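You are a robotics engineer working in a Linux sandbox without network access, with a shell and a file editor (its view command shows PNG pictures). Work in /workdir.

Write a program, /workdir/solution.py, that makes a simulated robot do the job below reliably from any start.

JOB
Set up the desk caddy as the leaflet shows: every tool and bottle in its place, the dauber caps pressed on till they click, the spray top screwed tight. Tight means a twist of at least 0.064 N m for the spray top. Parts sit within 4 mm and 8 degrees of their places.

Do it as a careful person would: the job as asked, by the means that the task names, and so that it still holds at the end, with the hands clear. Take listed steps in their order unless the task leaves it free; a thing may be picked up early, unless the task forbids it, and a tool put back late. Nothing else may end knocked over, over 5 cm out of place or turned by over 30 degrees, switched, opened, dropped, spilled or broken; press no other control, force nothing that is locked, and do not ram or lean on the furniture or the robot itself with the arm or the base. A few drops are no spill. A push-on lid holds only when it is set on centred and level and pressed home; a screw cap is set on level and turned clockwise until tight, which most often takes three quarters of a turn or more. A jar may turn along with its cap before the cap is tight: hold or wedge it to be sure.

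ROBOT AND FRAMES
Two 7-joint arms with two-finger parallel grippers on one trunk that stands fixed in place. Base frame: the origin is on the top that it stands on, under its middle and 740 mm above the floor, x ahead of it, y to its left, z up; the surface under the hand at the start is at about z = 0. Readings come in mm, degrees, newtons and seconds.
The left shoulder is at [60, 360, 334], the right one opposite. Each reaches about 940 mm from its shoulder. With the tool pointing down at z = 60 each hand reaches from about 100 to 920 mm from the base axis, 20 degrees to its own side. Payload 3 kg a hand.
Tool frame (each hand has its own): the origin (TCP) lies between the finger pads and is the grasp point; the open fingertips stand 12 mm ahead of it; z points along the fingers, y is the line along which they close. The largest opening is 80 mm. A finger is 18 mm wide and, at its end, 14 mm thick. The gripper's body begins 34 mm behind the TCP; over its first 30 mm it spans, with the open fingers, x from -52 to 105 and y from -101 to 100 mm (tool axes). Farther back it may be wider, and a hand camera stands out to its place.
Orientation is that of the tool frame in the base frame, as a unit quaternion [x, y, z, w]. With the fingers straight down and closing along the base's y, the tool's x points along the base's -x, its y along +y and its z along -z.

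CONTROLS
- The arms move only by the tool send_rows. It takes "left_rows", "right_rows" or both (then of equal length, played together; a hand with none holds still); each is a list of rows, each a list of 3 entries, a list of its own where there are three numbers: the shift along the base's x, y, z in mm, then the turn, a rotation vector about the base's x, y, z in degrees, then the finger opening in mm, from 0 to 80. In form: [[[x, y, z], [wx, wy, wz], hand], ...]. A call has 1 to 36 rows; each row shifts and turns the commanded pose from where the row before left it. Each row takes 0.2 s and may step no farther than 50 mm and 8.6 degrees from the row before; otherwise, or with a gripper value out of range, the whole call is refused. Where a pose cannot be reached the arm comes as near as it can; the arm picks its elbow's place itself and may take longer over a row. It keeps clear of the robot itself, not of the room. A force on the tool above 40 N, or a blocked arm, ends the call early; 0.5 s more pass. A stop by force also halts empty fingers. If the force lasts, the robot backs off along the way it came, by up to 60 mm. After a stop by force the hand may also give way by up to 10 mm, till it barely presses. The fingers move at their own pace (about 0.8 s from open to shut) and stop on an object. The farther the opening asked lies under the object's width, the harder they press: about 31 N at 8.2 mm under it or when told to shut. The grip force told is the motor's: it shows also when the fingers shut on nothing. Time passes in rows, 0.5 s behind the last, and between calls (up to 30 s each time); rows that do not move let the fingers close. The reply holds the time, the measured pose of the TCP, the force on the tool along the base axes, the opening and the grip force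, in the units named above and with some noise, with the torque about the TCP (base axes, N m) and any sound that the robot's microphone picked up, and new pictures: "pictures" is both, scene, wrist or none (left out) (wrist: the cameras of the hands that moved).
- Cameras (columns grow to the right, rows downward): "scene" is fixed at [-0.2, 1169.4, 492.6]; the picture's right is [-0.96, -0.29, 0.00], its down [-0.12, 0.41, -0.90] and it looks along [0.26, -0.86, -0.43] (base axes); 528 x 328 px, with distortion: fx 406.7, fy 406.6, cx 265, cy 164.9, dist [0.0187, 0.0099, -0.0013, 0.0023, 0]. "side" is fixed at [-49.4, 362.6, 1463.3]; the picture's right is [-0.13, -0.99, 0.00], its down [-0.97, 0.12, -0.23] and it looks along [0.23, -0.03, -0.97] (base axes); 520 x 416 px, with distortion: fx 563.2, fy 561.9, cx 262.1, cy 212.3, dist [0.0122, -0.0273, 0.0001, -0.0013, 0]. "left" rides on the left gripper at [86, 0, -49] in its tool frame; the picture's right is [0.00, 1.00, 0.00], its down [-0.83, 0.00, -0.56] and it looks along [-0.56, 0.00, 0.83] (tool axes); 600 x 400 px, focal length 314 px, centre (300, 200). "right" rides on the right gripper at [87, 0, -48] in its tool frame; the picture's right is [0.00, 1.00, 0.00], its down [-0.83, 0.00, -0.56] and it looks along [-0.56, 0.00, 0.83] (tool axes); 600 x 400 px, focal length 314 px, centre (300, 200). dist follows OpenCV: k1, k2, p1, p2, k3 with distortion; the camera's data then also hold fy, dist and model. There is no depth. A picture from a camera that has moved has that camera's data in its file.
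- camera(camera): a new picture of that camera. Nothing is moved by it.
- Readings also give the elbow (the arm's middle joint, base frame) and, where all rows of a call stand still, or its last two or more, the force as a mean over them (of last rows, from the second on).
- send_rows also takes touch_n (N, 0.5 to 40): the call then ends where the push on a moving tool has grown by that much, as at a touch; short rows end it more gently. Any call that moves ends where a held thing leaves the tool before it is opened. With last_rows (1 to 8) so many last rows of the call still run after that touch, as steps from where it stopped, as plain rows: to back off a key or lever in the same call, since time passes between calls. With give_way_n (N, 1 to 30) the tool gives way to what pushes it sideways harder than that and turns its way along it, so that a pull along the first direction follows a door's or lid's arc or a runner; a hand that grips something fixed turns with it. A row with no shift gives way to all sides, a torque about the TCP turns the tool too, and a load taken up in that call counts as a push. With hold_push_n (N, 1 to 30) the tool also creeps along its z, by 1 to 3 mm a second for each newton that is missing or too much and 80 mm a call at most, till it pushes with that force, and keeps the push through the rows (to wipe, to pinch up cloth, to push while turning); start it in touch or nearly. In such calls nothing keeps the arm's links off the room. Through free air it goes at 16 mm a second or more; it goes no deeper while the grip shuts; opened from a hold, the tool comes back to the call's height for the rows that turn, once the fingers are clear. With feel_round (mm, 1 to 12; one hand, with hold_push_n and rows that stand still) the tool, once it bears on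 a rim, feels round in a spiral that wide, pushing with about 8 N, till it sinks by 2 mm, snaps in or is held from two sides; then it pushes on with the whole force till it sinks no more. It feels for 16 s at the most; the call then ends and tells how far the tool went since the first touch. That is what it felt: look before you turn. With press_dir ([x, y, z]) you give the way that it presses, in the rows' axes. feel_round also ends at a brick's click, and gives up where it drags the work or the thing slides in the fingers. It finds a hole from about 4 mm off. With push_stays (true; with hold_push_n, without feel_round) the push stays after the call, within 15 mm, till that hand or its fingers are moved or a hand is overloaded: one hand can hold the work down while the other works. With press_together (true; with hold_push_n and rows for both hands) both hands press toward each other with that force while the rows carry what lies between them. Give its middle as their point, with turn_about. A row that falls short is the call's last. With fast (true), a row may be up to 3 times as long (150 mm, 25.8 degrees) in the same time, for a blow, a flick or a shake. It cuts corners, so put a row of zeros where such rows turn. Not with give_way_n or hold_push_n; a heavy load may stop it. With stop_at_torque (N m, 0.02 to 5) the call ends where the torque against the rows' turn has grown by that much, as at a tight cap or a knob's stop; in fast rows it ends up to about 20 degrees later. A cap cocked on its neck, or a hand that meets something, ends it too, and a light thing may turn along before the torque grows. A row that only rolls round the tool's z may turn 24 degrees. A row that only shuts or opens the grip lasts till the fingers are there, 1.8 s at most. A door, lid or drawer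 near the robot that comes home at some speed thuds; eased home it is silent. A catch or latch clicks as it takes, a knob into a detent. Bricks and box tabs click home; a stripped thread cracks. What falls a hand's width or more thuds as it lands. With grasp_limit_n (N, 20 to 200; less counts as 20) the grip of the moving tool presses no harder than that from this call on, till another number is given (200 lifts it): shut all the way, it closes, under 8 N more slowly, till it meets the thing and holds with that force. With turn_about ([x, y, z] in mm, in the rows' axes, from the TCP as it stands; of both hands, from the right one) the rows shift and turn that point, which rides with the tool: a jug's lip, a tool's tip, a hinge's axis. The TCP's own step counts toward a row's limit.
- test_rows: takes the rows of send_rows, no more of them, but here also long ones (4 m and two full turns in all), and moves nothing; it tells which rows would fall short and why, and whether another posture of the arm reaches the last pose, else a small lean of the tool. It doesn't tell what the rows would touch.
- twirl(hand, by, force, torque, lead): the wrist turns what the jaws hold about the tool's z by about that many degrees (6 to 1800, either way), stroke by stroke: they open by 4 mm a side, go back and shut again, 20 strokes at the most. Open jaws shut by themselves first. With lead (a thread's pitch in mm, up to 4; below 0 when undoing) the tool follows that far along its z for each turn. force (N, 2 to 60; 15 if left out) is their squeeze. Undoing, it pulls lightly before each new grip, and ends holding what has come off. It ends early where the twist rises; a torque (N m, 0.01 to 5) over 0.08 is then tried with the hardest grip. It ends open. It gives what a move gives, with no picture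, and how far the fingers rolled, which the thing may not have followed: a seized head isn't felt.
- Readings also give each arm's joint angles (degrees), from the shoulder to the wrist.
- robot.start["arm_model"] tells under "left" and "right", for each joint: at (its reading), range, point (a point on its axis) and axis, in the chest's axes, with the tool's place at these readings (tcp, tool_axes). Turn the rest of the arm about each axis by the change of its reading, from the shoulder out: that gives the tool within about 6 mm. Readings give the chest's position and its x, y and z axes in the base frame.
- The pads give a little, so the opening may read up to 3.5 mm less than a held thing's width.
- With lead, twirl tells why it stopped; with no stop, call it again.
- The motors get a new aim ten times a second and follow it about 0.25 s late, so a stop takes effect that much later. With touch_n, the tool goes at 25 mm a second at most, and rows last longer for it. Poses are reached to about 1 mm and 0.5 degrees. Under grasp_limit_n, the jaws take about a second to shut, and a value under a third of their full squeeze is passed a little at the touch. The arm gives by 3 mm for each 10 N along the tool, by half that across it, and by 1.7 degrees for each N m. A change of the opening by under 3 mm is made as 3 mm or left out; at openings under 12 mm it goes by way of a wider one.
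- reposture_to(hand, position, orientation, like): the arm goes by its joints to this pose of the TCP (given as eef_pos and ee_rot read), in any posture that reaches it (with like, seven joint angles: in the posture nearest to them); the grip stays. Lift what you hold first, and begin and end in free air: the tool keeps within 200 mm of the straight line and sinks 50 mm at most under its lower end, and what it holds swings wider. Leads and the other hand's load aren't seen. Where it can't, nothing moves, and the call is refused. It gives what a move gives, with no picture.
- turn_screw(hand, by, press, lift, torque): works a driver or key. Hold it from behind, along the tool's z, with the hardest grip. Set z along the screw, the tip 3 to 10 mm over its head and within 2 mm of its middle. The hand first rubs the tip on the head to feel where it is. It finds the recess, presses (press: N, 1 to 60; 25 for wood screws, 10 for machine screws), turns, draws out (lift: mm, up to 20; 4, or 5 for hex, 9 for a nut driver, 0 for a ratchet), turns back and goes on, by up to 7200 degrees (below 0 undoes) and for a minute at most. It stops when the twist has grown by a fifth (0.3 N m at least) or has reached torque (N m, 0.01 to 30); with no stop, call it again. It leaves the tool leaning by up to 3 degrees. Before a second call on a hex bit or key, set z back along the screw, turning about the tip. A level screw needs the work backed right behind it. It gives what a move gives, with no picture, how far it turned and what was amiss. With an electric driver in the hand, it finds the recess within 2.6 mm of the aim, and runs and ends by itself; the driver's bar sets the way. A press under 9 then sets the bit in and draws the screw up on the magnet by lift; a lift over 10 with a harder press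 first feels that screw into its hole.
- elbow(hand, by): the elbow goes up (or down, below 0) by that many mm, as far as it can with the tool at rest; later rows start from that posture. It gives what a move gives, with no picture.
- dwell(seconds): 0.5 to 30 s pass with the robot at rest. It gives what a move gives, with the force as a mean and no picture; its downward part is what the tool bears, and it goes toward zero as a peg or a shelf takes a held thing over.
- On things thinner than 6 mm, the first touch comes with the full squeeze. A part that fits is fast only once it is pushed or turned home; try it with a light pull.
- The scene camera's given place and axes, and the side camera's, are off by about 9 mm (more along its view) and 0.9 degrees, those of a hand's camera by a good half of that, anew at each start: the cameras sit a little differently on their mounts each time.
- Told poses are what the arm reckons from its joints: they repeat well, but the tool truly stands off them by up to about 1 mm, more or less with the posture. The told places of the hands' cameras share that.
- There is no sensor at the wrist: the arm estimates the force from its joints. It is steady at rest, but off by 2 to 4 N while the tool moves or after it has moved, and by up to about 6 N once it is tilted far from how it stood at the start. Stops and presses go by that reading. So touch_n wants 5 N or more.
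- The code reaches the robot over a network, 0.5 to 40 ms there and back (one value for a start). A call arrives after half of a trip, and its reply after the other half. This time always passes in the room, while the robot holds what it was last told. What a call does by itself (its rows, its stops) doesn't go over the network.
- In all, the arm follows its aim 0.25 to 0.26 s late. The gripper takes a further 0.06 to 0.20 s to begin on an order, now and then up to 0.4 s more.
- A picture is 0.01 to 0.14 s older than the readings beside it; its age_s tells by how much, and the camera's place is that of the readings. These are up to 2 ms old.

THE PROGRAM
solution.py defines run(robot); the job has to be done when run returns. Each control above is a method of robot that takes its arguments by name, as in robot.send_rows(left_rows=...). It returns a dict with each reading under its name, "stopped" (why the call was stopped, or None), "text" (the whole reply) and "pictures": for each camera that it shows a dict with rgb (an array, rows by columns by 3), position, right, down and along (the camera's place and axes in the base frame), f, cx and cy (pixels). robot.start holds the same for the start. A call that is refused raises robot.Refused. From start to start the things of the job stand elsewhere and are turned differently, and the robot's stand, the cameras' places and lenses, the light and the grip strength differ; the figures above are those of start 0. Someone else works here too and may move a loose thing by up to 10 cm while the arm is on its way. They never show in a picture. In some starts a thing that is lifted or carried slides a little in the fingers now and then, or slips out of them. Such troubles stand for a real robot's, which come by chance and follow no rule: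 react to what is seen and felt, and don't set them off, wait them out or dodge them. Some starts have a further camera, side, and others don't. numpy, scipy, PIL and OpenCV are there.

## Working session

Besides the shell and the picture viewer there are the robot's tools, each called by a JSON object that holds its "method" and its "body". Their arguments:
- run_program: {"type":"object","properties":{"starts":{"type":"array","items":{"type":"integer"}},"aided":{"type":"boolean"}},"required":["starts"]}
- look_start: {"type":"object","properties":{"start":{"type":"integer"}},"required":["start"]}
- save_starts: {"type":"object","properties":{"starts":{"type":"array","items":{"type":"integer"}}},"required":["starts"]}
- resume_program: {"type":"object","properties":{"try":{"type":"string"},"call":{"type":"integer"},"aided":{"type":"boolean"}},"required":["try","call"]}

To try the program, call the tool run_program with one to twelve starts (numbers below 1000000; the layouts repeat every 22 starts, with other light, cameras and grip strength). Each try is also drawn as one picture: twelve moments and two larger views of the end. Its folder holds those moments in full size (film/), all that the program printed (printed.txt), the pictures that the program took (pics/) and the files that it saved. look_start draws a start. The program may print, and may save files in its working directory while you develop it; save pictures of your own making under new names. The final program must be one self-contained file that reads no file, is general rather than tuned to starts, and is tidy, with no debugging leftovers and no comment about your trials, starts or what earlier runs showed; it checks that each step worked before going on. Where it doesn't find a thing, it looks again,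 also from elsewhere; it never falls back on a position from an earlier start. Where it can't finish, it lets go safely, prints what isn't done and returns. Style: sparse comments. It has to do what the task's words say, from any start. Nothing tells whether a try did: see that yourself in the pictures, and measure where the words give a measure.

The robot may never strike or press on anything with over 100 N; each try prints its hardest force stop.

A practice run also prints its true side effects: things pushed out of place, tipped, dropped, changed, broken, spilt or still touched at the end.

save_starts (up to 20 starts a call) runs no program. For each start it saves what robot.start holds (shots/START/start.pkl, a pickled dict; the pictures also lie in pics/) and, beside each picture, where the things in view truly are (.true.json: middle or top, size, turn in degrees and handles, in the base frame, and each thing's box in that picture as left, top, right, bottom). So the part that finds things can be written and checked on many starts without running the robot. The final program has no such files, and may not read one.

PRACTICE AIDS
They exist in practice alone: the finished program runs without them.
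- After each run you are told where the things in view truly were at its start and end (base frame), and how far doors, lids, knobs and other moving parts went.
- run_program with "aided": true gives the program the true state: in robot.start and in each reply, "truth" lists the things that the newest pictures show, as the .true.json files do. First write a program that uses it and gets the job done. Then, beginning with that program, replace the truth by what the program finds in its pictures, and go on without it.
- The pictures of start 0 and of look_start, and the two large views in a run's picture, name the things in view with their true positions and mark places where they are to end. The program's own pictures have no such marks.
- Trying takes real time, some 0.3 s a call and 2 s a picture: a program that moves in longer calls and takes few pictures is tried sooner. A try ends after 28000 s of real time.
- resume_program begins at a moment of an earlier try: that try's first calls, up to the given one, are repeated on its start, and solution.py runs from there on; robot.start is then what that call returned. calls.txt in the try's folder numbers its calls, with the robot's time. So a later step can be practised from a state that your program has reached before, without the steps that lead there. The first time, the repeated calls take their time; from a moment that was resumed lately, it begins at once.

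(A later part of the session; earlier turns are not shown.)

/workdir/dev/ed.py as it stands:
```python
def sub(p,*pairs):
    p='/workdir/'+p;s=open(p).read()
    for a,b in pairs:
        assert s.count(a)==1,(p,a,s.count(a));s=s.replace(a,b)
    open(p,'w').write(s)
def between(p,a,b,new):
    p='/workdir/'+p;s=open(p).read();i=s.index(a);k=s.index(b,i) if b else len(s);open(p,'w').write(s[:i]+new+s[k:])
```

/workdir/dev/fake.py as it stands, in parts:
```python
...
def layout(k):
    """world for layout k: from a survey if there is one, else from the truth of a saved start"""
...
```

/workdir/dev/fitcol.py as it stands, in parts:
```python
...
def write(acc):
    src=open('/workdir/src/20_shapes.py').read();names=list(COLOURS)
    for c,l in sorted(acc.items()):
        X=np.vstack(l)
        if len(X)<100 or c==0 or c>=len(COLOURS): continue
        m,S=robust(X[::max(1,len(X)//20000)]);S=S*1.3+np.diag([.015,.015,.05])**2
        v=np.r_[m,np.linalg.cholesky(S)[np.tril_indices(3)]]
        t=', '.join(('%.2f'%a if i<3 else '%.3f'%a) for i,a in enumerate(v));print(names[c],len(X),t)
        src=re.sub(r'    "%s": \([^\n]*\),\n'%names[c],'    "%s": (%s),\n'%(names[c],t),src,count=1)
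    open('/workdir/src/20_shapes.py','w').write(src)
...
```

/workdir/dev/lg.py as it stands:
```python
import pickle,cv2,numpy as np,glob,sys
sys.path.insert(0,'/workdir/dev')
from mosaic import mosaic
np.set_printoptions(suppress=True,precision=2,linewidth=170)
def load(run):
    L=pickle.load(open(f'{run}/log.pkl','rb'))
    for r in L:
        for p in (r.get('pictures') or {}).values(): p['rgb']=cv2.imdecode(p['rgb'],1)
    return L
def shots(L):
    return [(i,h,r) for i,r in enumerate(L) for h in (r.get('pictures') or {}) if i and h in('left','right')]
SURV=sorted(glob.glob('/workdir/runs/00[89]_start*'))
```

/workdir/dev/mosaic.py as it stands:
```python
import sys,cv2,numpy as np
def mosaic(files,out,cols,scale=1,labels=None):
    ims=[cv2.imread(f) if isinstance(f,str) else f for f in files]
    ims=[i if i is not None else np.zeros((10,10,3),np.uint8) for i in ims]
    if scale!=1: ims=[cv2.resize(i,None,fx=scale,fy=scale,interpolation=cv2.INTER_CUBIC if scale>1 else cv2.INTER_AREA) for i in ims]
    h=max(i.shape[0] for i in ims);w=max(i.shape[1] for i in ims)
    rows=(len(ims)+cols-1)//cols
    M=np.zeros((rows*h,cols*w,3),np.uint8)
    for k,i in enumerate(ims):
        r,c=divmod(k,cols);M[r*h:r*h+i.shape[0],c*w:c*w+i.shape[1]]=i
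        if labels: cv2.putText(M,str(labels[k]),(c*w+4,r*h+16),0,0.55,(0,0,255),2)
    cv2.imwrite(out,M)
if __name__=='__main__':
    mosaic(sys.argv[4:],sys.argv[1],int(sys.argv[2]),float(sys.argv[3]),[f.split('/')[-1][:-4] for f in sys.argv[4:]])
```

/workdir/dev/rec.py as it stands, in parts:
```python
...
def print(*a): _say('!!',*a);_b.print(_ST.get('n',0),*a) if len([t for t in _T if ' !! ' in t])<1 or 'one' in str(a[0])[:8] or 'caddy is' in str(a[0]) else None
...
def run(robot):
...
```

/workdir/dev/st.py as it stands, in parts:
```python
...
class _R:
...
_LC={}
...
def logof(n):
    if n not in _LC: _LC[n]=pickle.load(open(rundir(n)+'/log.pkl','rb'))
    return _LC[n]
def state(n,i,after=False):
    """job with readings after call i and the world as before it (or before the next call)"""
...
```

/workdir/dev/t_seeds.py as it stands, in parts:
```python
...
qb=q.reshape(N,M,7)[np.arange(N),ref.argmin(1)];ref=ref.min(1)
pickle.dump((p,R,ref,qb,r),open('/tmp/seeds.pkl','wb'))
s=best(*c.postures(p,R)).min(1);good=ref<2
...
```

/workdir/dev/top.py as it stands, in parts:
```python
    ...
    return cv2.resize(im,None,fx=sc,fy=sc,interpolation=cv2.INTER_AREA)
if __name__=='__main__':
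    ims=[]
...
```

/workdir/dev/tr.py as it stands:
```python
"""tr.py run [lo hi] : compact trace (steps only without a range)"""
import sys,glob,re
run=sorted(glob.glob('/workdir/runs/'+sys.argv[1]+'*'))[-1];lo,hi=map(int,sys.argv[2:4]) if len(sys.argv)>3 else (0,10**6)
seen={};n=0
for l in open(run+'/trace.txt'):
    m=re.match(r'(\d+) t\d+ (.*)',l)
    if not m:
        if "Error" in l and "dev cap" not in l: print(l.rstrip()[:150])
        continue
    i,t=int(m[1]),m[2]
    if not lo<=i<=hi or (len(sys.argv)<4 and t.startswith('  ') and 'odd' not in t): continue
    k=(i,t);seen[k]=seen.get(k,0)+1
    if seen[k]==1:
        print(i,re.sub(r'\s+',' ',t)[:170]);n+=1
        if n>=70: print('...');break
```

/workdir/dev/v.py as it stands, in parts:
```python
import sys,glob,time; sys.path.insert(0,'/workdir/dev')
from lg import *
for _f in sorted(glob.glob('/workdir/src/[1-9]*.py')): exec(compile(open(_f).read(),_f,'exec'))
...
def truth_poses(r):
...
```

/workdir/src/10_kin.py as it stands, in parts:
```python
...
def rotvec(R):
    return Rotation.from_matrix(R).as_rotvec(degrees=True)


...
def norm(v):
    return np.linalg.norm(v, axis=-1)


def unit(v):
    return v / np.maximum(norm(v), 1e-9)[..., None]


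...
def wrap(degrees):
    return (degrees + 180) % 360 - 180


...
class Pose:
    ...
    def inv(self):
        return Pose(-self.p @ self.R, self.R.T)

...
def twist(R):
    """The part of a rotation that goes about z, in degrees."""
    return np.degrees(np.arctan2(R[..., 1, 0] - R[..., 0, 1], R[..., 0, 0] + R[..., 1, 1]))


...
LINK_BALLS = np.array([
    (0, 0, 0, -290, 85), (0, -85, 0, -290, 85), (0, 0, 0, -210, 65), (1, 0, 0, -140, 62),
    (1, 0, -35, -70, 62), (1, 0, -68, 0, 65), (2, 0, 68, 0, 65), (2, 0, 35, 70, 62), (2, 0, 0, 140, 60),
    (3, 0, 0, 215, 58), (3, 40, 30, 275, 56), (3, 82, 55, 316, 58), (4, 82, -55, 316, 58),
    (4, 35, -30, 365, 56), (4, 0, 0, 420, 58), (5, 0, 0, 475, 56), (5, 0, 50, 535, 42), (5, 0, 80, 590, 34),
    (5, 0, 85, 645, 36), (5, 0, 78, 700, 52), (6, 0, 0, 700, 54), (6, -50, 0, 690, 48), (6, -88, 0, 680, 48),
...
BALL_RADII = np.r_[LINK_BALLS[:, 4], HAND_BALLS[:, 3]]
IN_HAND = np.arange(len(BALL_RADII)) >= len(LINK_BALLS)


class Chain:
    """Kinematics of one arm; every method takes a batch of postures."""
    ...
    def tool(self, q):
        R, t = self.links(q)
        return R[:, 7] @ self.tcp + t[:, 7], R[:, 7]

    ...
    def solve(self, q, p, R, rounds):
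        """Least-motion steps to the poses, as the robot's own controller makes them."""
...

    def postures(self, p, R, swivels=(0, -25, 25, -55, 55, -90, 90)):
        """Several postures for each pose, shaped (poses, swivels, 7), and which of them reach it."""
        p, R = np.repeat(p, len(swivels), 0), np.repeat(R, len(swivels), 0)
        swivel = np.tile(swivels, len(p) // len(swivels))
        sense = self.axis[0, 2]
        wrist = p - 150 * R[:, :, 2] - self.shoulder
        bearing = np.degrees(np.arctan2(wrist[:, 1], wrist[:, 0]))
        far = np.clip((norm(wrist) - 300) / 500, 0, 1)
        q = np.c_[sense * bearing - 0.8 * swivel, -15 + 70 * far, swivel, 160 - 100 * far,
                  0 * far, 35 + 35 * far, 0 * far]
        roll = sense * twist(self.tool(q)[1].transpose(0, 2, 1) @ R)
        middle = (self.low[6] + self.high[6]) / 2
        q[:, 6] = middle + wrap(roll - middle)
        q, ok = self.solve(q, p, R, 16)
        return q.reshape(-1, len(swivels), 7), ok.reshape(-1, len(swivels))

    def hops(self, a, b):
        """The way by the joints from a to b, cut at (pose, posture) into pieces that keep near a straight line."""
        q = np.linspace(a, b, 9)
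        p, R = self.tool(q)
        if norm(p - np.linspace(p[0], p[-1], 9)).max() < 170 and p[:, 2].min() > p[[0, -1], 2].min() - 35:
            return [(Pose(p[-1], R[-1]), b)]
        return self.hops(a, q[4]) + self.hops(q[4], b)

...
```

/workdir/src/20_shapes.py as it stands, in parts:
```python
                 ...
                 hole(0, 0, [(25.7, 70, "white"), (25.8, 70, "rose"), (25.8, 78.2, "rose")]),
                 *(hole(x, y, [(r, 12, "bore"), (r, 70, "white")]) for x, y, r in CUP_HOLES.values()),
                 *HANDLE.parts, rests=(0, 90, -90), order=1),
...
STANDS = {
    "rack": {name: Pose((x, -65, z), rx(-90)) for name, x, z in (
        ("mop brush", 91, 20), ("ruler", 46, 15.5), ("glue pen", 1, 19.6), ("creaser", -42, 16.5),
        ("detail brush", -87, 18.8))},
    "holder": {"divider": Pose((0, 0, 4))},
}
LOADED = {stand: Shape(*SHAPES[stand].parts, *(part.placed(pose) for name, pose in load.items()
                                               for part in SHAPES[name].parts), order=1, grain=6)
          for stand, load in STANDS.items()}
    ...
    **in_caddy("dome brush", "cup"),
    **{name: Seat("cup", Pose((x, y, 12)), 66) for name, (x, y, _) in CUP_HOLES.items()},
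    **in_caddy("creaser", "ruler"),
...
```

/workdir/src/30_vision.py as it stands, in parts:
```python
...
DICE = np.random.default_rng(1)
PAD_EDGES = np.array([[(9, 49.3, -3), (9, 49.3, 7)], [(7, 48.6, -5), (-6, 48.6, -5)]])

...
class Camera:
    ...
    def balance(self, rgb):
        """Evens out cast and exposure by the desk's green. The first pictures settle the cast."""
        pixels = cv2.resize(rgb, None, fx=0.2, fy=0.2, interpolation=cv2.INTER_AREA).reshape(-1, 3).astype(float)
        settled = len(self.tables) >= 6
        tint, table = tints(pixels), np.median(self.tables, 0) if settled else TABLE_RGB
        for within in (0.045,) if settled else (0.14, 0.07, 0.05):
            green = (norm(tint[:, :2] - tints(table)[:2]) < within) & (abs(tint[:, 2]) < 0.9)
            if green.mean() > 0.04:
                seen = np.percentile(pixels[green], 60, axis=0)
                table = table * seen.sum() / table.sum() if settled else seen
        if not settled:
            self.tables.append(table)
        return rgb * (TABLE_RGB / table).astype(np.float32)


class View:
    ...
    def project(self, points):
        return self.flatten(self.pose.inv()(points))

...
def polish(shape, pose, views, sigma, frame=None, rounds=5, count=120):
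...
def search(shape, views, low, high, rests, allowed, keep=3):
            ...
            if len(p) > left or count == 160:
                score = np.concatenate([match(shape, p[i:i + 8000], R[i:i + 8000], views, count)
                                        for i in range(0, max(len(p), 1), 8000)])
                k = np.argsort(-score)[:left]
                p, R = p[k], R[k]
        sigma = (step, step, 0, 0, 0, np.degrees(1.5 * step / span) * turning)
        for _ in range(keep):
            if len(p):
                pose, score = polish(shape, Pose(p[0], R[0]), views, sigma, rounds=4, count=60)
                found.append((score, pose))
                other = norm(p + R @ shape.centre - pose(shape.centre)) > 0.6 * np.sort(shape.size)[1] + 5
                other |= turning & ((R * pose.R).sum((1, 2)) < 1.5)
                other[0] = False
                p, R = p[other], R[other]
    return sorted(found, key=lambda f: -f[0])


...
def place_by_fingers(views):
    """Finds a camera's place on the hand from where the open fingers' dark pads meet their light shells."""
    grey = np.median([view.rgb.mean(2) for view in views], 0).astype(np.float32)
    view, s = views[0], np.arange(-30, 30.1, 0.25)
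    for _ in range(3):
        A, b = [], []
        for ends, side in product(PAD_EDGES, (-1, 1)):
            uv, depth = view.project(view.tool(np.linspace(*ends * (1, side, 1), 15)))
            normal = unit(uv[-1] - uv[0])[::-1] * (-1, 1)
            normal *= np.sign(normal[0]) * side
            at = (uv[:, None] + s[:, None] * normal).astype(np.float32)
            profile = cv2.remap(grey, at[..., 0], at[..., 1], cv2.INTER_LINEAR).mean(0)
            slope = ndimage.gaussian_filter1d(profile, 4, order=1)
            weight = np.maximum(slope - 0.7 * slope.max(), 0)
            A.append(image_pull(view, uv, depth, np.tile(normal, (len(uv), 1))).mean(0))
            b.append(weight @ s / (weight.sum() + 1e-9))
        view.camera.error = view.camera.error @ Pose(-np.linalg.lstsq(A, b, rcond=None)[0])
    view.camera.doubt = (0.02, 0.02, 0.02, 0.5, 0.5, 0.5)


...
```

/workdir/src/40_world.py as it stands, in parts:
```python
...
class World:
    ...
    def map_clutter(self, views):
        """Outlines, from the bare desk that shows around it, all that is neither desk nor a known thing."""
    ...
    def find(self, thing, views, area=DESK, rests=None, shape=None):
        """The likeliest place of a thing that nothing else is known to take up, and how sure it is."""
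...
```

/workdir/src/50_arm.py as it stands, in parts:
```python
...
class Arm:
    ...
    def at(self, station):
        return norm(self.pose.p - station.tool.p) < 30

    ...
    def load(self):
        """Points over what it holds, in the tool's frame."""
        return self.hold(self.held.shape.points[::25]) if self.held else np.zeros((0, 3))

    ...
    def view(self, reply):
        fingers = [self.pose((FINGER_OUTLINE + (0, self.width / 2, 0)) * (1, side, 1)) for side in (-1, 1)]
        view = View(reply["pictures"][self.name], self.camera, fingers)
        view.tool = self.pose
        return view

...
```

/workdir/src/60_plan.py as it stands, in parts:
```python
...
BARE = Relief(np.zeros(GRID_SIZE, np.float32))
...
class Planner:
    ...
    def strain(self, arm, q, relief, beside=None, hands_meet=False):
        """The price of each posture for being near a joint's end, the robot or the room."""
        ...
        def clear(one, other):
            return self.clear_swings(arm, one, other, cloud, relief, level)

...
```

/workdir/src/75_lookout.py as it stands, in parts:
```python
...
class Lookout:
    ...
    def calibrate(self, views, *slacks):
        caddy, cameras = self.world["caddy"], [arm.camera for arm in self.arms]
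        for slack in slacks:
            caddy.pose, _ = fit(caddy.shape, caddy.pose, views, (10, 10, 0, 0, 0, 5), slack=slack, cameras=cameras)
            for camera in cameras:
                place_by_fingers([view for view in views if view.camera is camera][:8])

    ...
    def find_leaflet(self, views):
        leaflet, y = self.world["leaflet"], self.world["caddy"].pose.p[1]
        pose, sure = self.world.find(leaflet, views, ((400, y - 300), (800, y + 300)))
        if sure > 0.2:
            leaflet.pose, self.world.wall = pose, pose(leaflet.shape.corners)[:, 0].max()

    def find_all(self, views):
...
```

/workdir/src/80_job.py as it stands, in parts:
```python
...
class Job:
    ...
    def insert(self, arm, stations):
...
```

```bash
cd /workdir && python - <<'E'
import sys; sys.path.insert(0,'dev')
from ed import *
between('src/10_kin.py','    def postures(','    def hops(','''    def postures(self, p, R):
        """Several postures for each pose, shaped (poses, seeds, 7), and which of them reach it."""
        swivel, flip, spin = np.tile(SEEDS, (len(p), 1)).T
        p, R, sense = np.repeat(p, len(SEEDS), 0), np.repeat(R, len(SEEDS), 0), self.axis[0, 2]
        wrist = p - 150 * R[:, :, 2] - self.shoulder
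        bearing = np.degrees(np.arctan2(wrist[:, 1], wrist[:, 0]))
        far, flipped = np.clip((norm(wrist) - 300) / 500, 0, 1), flip != 0
        q = np.c_[sense * bearing - 0.8 * swivel, -15 + 70 * far + 25 * flipped, swivel, 160 - 100 * far - 8 * flipped,
                  flip, (35 + 35 * far) * ~flipped, 0 * far]
        roll = sense * twist(self.tool(q)[1].transpose(0, 2, 1) @ R)
        middle = (self.low[6] + self.high[6]) / 2
        q[:, 6] = middle + wrap(roll - middle)
        q, ok = self.solve(q, p, R, 16)
        return q.reshape(-1, len(SEEDS), 7), ok.reshape(-1, len(SEEDS))

''')
sub('src/10_kin.py',('swivel, flip, spin = np','swivel, flip = np'),('IN_HAND = np.arange(len(BALL_RADII)) >= len(LINK_BALLS)\n','''IN_HAND = np.arange(len(BALL_RADII)) >= len(LINK_BALLS)
# first guesses for a posture: the elbow's swivel and the forearm's roll
SEEDS = [(swivel, 0) for swivel in (0, -25, 25, -55, 55, -90, 90)] + [(15, 140), (-15, -140)]
'''))
E
cat > /tmp/a.py <<'E'
import sys; sys.path.insert(0,'/workdir/dev')
from fake import *
import v
W,arms,P=layout(0);l=arms[0];c=l.chain;p,R,ref,qb,r=pickle.load(open('/tmp/seeds.pkl','rb'))
def best(q,ok):
    s=np.full(ok.shape,np.inf);s[ok]=P.strain(l,q[ok],BARE);return s
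cand=[(s,f) for s in(0,-25,25,-55,55,-90,90,-120,120) for f in (0,70,-70,140,-140)];v.SEEDS=cand
s=best(*c.postures(p,R));good=ref<3;hit=(s<ref[:,None]+1.0)&good[:,None];cov=np.zeros(len(p),bool);print(good.sum(),hit.any(1).sum())
for _ in range(12):
    k=(hit&~cov[:,None]).sum(0).argmax();cov|=hit[:,k];print(cand[k],cov.sum(),end='; ')
for S in([(s,0) for s in(0,-25,25,-55,55,-90,90)],[(0,0),(-55,0),(55,0),(-90,0),(90,0),(25,140),(-25,-140)],[(0,0),(-55,0),(55,0),(-90,0),(90,0),(25,140),(-25,-140),(25,-70),(-25,70)]): print(hit[:,[cand.index(x) for x in S]].any(1).sum())
E
OMP_NUM_THREADS=1 python /tmp/a.py
```

```text
1116 1108
(25, 0) 833; (-25, 70) 942; (55, -70) 1012; (-55, -140) 1047; (90, 70) 1060; (-120, 70) 1071; (0, -70) 1079; (55, 140) 1085; (-90, 140) 1090; (55, 0) 1094; (0, 140) 1096; (-90, -140) 1098; 954
1000
1042
```

```bash
cd /workdir && cat >> /tmp/a.py <<'E'
import itertools
pairs=[(s,f) for s,f in cand if s>0 or (s==0 and f>0)];res=[]
for combo in itertools.combinations(pairs,4):
    S=[(0,0)]+[x for s,f in combo for x in((s,f),(-s,-f))];res.append((hit[:,[cand.index(x) for x in S]].any(1).sum(),combo))
print(sorted(res)[-3:])
E
OMP_NUM_THREADS=1 python /tmp/a.py | tail -1
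```

```text
[(np.int64(1083), ((55, -70), (55, 140), (90, 0), (90, -140))), (np.int64(1083), ((55, -70), (55, 140), (90, 70), (90, -140))), (np.int64(1084), ((55, 70), (55, -70), (55, 140), (90, -140)))]
```

```bash
cd /workdir && python - <<'E'
import sys; sys.path.insert(0,'dev')
from ed import *
sub('src/10_kin.py',('SEEDS = [(swivel, 0) for swivel in (0, -25, 25, -55, 55, -90, 90)] + [(15, 140), (-15, -140)]','SEEDS = [(0, 0), (55, -70), (-55, 70), (55, 140), (-55, -140), (90, 0), (-90, 0), (90, -140), (-90, 140)]'))
sub('src/20_shapes.py',('[(r, 12, "bore"), (r, 70, "white")]','[(r, 6, "bore"), (r, 70, "white")]'),('Pose((x, y, 12)), 66)','Pose((x, y, 6)), 72)'))
sub('src/30_vision.py',('PAD_EDGES = np.array([[(9, 49.3, -3), (9, 49.3, 7)], [(7, 48.6, -5), (-6, 48.6, -5)]])','''# the ends of edges of an open finger's dark pad, and the way to their lighter side
PAD_EDGES = np.array([[(9, 49.3, -3), (9, 49.3, 7), (0, 1, 0)], [(7, 48.6, -5), (-6, 48.6, -5), (0, 1, 0)],
                      [(9, 42.5, 10), (9, 47.5, 10), (0, 0, 1)]])'''),
('''        for ends, side in product(PAD_EDGES, (-1, 1)):
            uv, depth = view.project(view.tool(np.linspace(*ends * (1, side, 1), 15)))
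            normal = unit(uv[-1] - uv[0])[::-1] * (-1, 1)
            normal *= np.sign(normal[0]) * side
''','''        for start, end, lighter in (*PAD_EDGES, *PAD_EDGES * (1, -1, 1)):
            uv, depth = view.project(view.tool(np.linspace(start, end, 15)))
            normal = unit(uv[-1] - uv[0])[::-1] * (-1, 1)
            normal *= np.sign(normal @ (view.project(view.tool(start + lighter))[0] - uv[0]))
            shown = uv[:, 1] < len(grey) - 4
            if shown.sum() < 6:
                continue
            uv, depth = uv[shown], depth[shown]
'''),('grey, at[..., 0], at[..., 1], cv2.INTER_LINEAR).mean(0)','grey, at[..., 0], at[..., 1], cv2.INTER_LINEAR, borderMode=cv2.BORDER_REPLICATE).mean(0)'))
E
cat > dev/t_stock.py <<'E'
"""t_stock.py run...: take_stock again on the recorded pictures"""
import sys; sys.path.insert(0,'/workdir/dev')
from st import *
import st
def stock(n,upto=None):
    L=logof(n);r=_R() if False else st._R();r.start=L[0];j=Job(r);W=j.world;rd=j.arms[0].readings;V=[]
    end=next(i for i,x in enumerate(L) if x.get('world') and (x['world']['things']['cup'][0] or x['world']['things']['divider'][0]))
    for i,x in enumerate(L[:end]):
        rd.update({k:v for k,v in x.items() if k!='pictures'})
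        for a in j.arms:
            p=i and (x.get('pictures') or {}).get(a.name)
            if p: V.append(a.view({'pictures':{a.name:{**p,'rgb':cv2.imdecode(p['rgb'],1)}}}))
    far=[v for v in V if v.told.p[2]>415 and v.told.R[2,2]<-.995];lo=j.lookout;c=W['caddy']
    c.pose,_=W.find(c,far);lo.calibrate(far,10,6,3,2);W.map_clutter(far);lo.find_leaflet(far);lo.calibrate(V,3,1.5);lo.calibrate(V,3,1.5)
    return j,V,L
if __name__=='__main__':
  for n in sys.argv[1:]:
    j,V,L=stock(n);W=j.world;t0=time.time();j.lookout.find_all(V);T=truth_poses(L[0]);out=[]
    for k,t in W.things.items():
        if t.pose is None: out.append(k+':None')
        elif k in T:
            d=norm((t.centre-T[k](t.shape.centre))[:2])
            if d>2: out.append('%s:%.0f'%(k,d))
    print(n[-3:],len(V),[np.r_[a.camera.error.p,rotvec(a.camera.error.R)].round(1).tolist() for a in j.arms],'%.0fs'%(time.time()-t0),*out,flush=True);st._LC.clear()
E
export OMP_NUM_THREADS=1; (python dev/t_stock.py 031_start22{3,8} > /tmp/o1 2>&1 &  python dev/t_stock.py 031_start2{24,31} > /tmp/o2 2>&1; wait; cat /tmp/o1 /tmp/o2 | sed 's/  */ /g'); grep "find rack" runs/031*/trace.txt | cut -c15-90
```

```text
223 20 [[0.9, -5.9, 9.9, 0.1, -0.2, 0.2], [4.0, -0.3, -0.0, -0.4, 0.1, -0.3]] 20s
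228 20 [[-2.0, -3.8, 3.5, -0.0, -0.2, 0.6], [-1.6, -1.9, -1.2, 0.1, -0.3, 0.6]] 22s detail brush:2
224 20 [[4.7, -3.4, 10.5, 0.4, -0.2, 0.1], [-0.9, -2.3, -5.5, -0.2, -0.6, 0.2]] 23s detail brush:3
231 20 [[-2.4, -3.2, 9.7, -0.1, 0.6, 0.0], [1.0, -0.2, 2.7, -0.3, -0.5, 0.0]] 21s detail brush:3 creaser:2
220/trace.txt:65 t113   find rack [302.7 643.8   0. ] y175.9 t0 0.60
221/trace.txt:59 t114   find rack [273. 650.  -0.] y176.5 t0 0.60
222/trace.txt:64 t111   find rack [338.4 454.9   0. ] y154.6 t0 0.47
223/trace.txt:63 t104   find rack [413.4 441.4   0. ] y165.4 t0 0.47
224/trace.txt:63 t103   find rack [265.1 511.1   0. ] y147.4 t0 0.52
225/trace.txt:64 t105   find rack [351.7 441.    0. ] y177.3 t0 0.59
226/trace.txt:65 t113   find rack [424.6 540.    0. ] y171.8 t0 0.59
227/trace.txt:64 t103   find rack [352.  353.3   0. ] y169.3 t0 0.44
227/trace.txt:600 t1151   find rack [352.3 354.5   0. ] y-10.2 t0 0.26
228/trace.txt:60 t104   find rack [236.7 236.1   0. ] y176.2 t0 0.25
229/trace.txt:65 t115   find rack [393.3 517.5   0. ] y163.0 t0 0.55
230/trace.txt:65 t116   find rack [252.1 586.4   0. ] y-154.1 t0 0.56
231/trace.txt:60 t100   find rack [289.5 350.5   0. ] y-160.6 t0 0.35
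```

```bash
cd /workdir && cat > dev/t_rack.py <<'E'
import sys; sys.path.insert(0,'/workdir/dev')
from st import *
import st,v as VV
def surveyed(n):
    L=logof(n);end=next(i for i,x in enumerate(L) if x.get('world') and (x['world']['things']['cup'][0] or x['world']['things']['divider'][0]))
    j=state(n,end);W=j.world;rd=j.arms[0].readings;V=[]
    for i,x in enumerate(L[:end]):
        rd.update({k:v for k,v in x.items() if k!='pictures'})
        for a in j.arms:
            p=i and (x.get('pictures') or {}).get(a.name)
            if p: V.append(a.view({'pictures':{a.name:{**p,'rgb':cv2.imdecode(p['rgb'],1)}}}))
    T=truth_poses(L[0]);st._LC.clear();return j,V,T
if __name__=='__main__':
  for n in sys.argv[1:]:
    j,V,T=surveyed(n);W=j.world;k=[k for k in STANDS['rack'] if k in T]
    true=np.mean([(T[x]@STANDS['rack'][x].inv()).p for x in k],0);yaw=twist((T[k[0]]@STANDS['rack'][k[0]].inv()).R)
    for t in W.things.values():
        if t.name not in('caddy','leaflet'): t.pose=t.host=None
    out=[];t0=time.time()
    for rep in range(3):
        pose,sure=W.find(W['rack'],V,shape=LOADED['rack']);out.append('%s %.0f %.2f'%((pose.p-true)[:2]@pose.R[:2,:2].round(3),wrap(twist(pose.R)-yaw),sure) if pose else 'None')
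    print(n[-3:],len(k),*out,'%.0fs'%(time.time()-t0),flush=True)
E
sed -i 's/^from lg import \*/from lg import *\nnp.set_printoptions(suppress=True,precision=1,linewidth=200)/' dev/v.py; head -5 dev/lg.py
export OMP_NUM_THREADS=1; (python dev/t_rack.py 031_start22{2,3,8} > /tmp/o1 2>&1 &  python dev/t_rack.py 031_start2{27,24,31} > /tmp/o2 2>&1; wait; cat /tmp/o1 /tmp/o2 | sed 's/  */ /g')
```

```text
import pickle,cv2,numpy as np,glob,sys
sys.path.insert(0,'/workdir/dev')
from mosaic import mosaic
np.set_printoptions(suppress=True,precision=2,linewidth=170)
def load(run):
222 5 [-0.4 10.7] -0 0.35 [-0.4 5.1] -0 0.39 [-0.4 0.8] -0 0.45 23s
223 5 [-0.2 -0.7] 0 0.53 [-0.2 -0.7] 0 0.50 [-0.2 -0.7] 0 0.52 19s
228 5 [0.8 0.3] 0 0.62 [0.8 0.3] 0 0.60 [0.8 0.3] 0 0.58 24s
227 5 [0. 3.5] 0 0.37 [ 0. -0.4] 0 0.47 [ 0. -0.4] 0 0.56 24s
224 5 [0.4 0.8] 0 0.42 [0.4 3.9] 0 0.37 [0.4 0.8] 0 0.45 24s
231 5 [0.2 1.1] 0 0.58 [0.2 1.1] 0 0.58 [0.2 1.1] 0 0.60 23s
```

```bash
cd /workdir && python - <<'E'
import sys; sys.path.insert(0,'dev')
from ed import *
sub('src/30_vision.py',('''                pose, score = polish(shape, Pose(p[0], R[0]), views, sigma, rounds=4, count=60)
''','''                pose, score = polish(shape, Pose(p[0], R[0]), views, sigma, rounds=4, count=60)
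                if shape.reach > 100 and score > 0.1:
                    pose, score = polish(shape, pose, views, (10, 10, 0, 0, 0, 1.5), rounds=7, count=250)
'''))
E
export OMP_NUM_THREADS=1; (python dev/t_rack.py 031_start22{2,3,8} > /tmp/o1 2>&1 &  python dev/t_rack.py 031_start2{27,24,31} > /tmp/o2 2>&1; wait; cat /tmp/o1 /tmp/o2 | sed 's/  */ /g')
```

```text
222 5 [-0.4 0.8] -0 0.63 [-0.4 0.8] -0 0.63 [-0.4 0.8] -0 0.63 23s
223 5 [-0.2 -0.7] 0 0.57 [-0.2 -0.7] 0 0.56 [-0.2 -0.7] 0 0.56 18s
228 5 [0.8 0.3] 0 0.63 [0.8 0.3] 0 0.63 [0.8 0.3] 0 0.63 22s
227 5 [ 0. -0.4] 0 0.61 [ 0. -0.4] 0 0.61 [ 0. -0.4] 0 0.61 24s
224 5 [0.4 0.8] 0 0.59 [0.4 0.8] 0 0.59 [0.4 0.8] 0 0.59 22s
231 5 [0.2 1.1] 0 0.62 [0.2 1.1] 0 0.61 [0.2 1.1] 0 0.61 21s
```

```bash
cd /workdir && python dev/tr.py 031_start227 436 470 | cut -c1-150 | head -24; python dev/sv.py 4 1.5/330 031_start227:441-470:cup
```

```text
436  feel True left [ 0. -0.1 7.1] F[-1. 0. 2.]
438  sight dome brush [-1. -1.6 0. ] -0.0 0.49
438 take cup left s62 b0 y-200 c2.6 at [481.3 153. 0. ] y-105.0 t0
440  travel left [483. 152. 98.] c0.0 q[12, 14, 13, 143, -8, 24, 87]
441  sight cup [ 0.3 0.7 -0. ] -70.9 0.67
441 !! cup: it isn't where it was
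442 take cup left s62 b0 y0 c1.6 at [481.6 153.6 -0. ] y-175.9 t0
445  travel left [482. 152. 99.] c0.0 q[-25, 20, 47, 141, -31, 29, -127]
446  sight cup [-1.1 -0.2 -0. ] 71.3 0.70
446 !! cup: it isn't where it was
447 take cup left s62 b0 y-200 c2.6 at [480.5 153.4 -0. ] y-104.5 t0
450  travel left [482. 152. 98.] c0.0 q[12, 14, 13, 143, -7, 24, 86]
451  sight cup [ 0.9 -0. -0. ] -79.6 0.65
451 !! cup: it isn't where it was
452 take cup left s62 b0 y0 c1.6 at [481.4 153.3 -0. ] y175.9 t0
455  travel left [483. 152. 99.] c0.0 q[-26, 21, 48, 141, -33, 28, -134]
456  sight cup [-1.2 -0. -0. ] 79.7 0.69
456 !! cup: it isn't where it was
457 take cup left s62 b0 y-200 c2.6 at [480.2 153.3 -0. ] y-104.5 t0
460  travel left [479. 152. 98.] c0.0 q[13, 13, 12, 144, -6, 24, 86]
461  sight cup [ 1.2 0. -0. ] -70.0 0.67
461 !! cup: it isn't where it was
462 take cup left s62 b0 y0 c1.6 at [481.4 153.3 -0. ] y-174.5 t0
465  travel left [482. 151. 99.] c0.0 q[-24, 20, 46, 142, -31, 28, -126]
```

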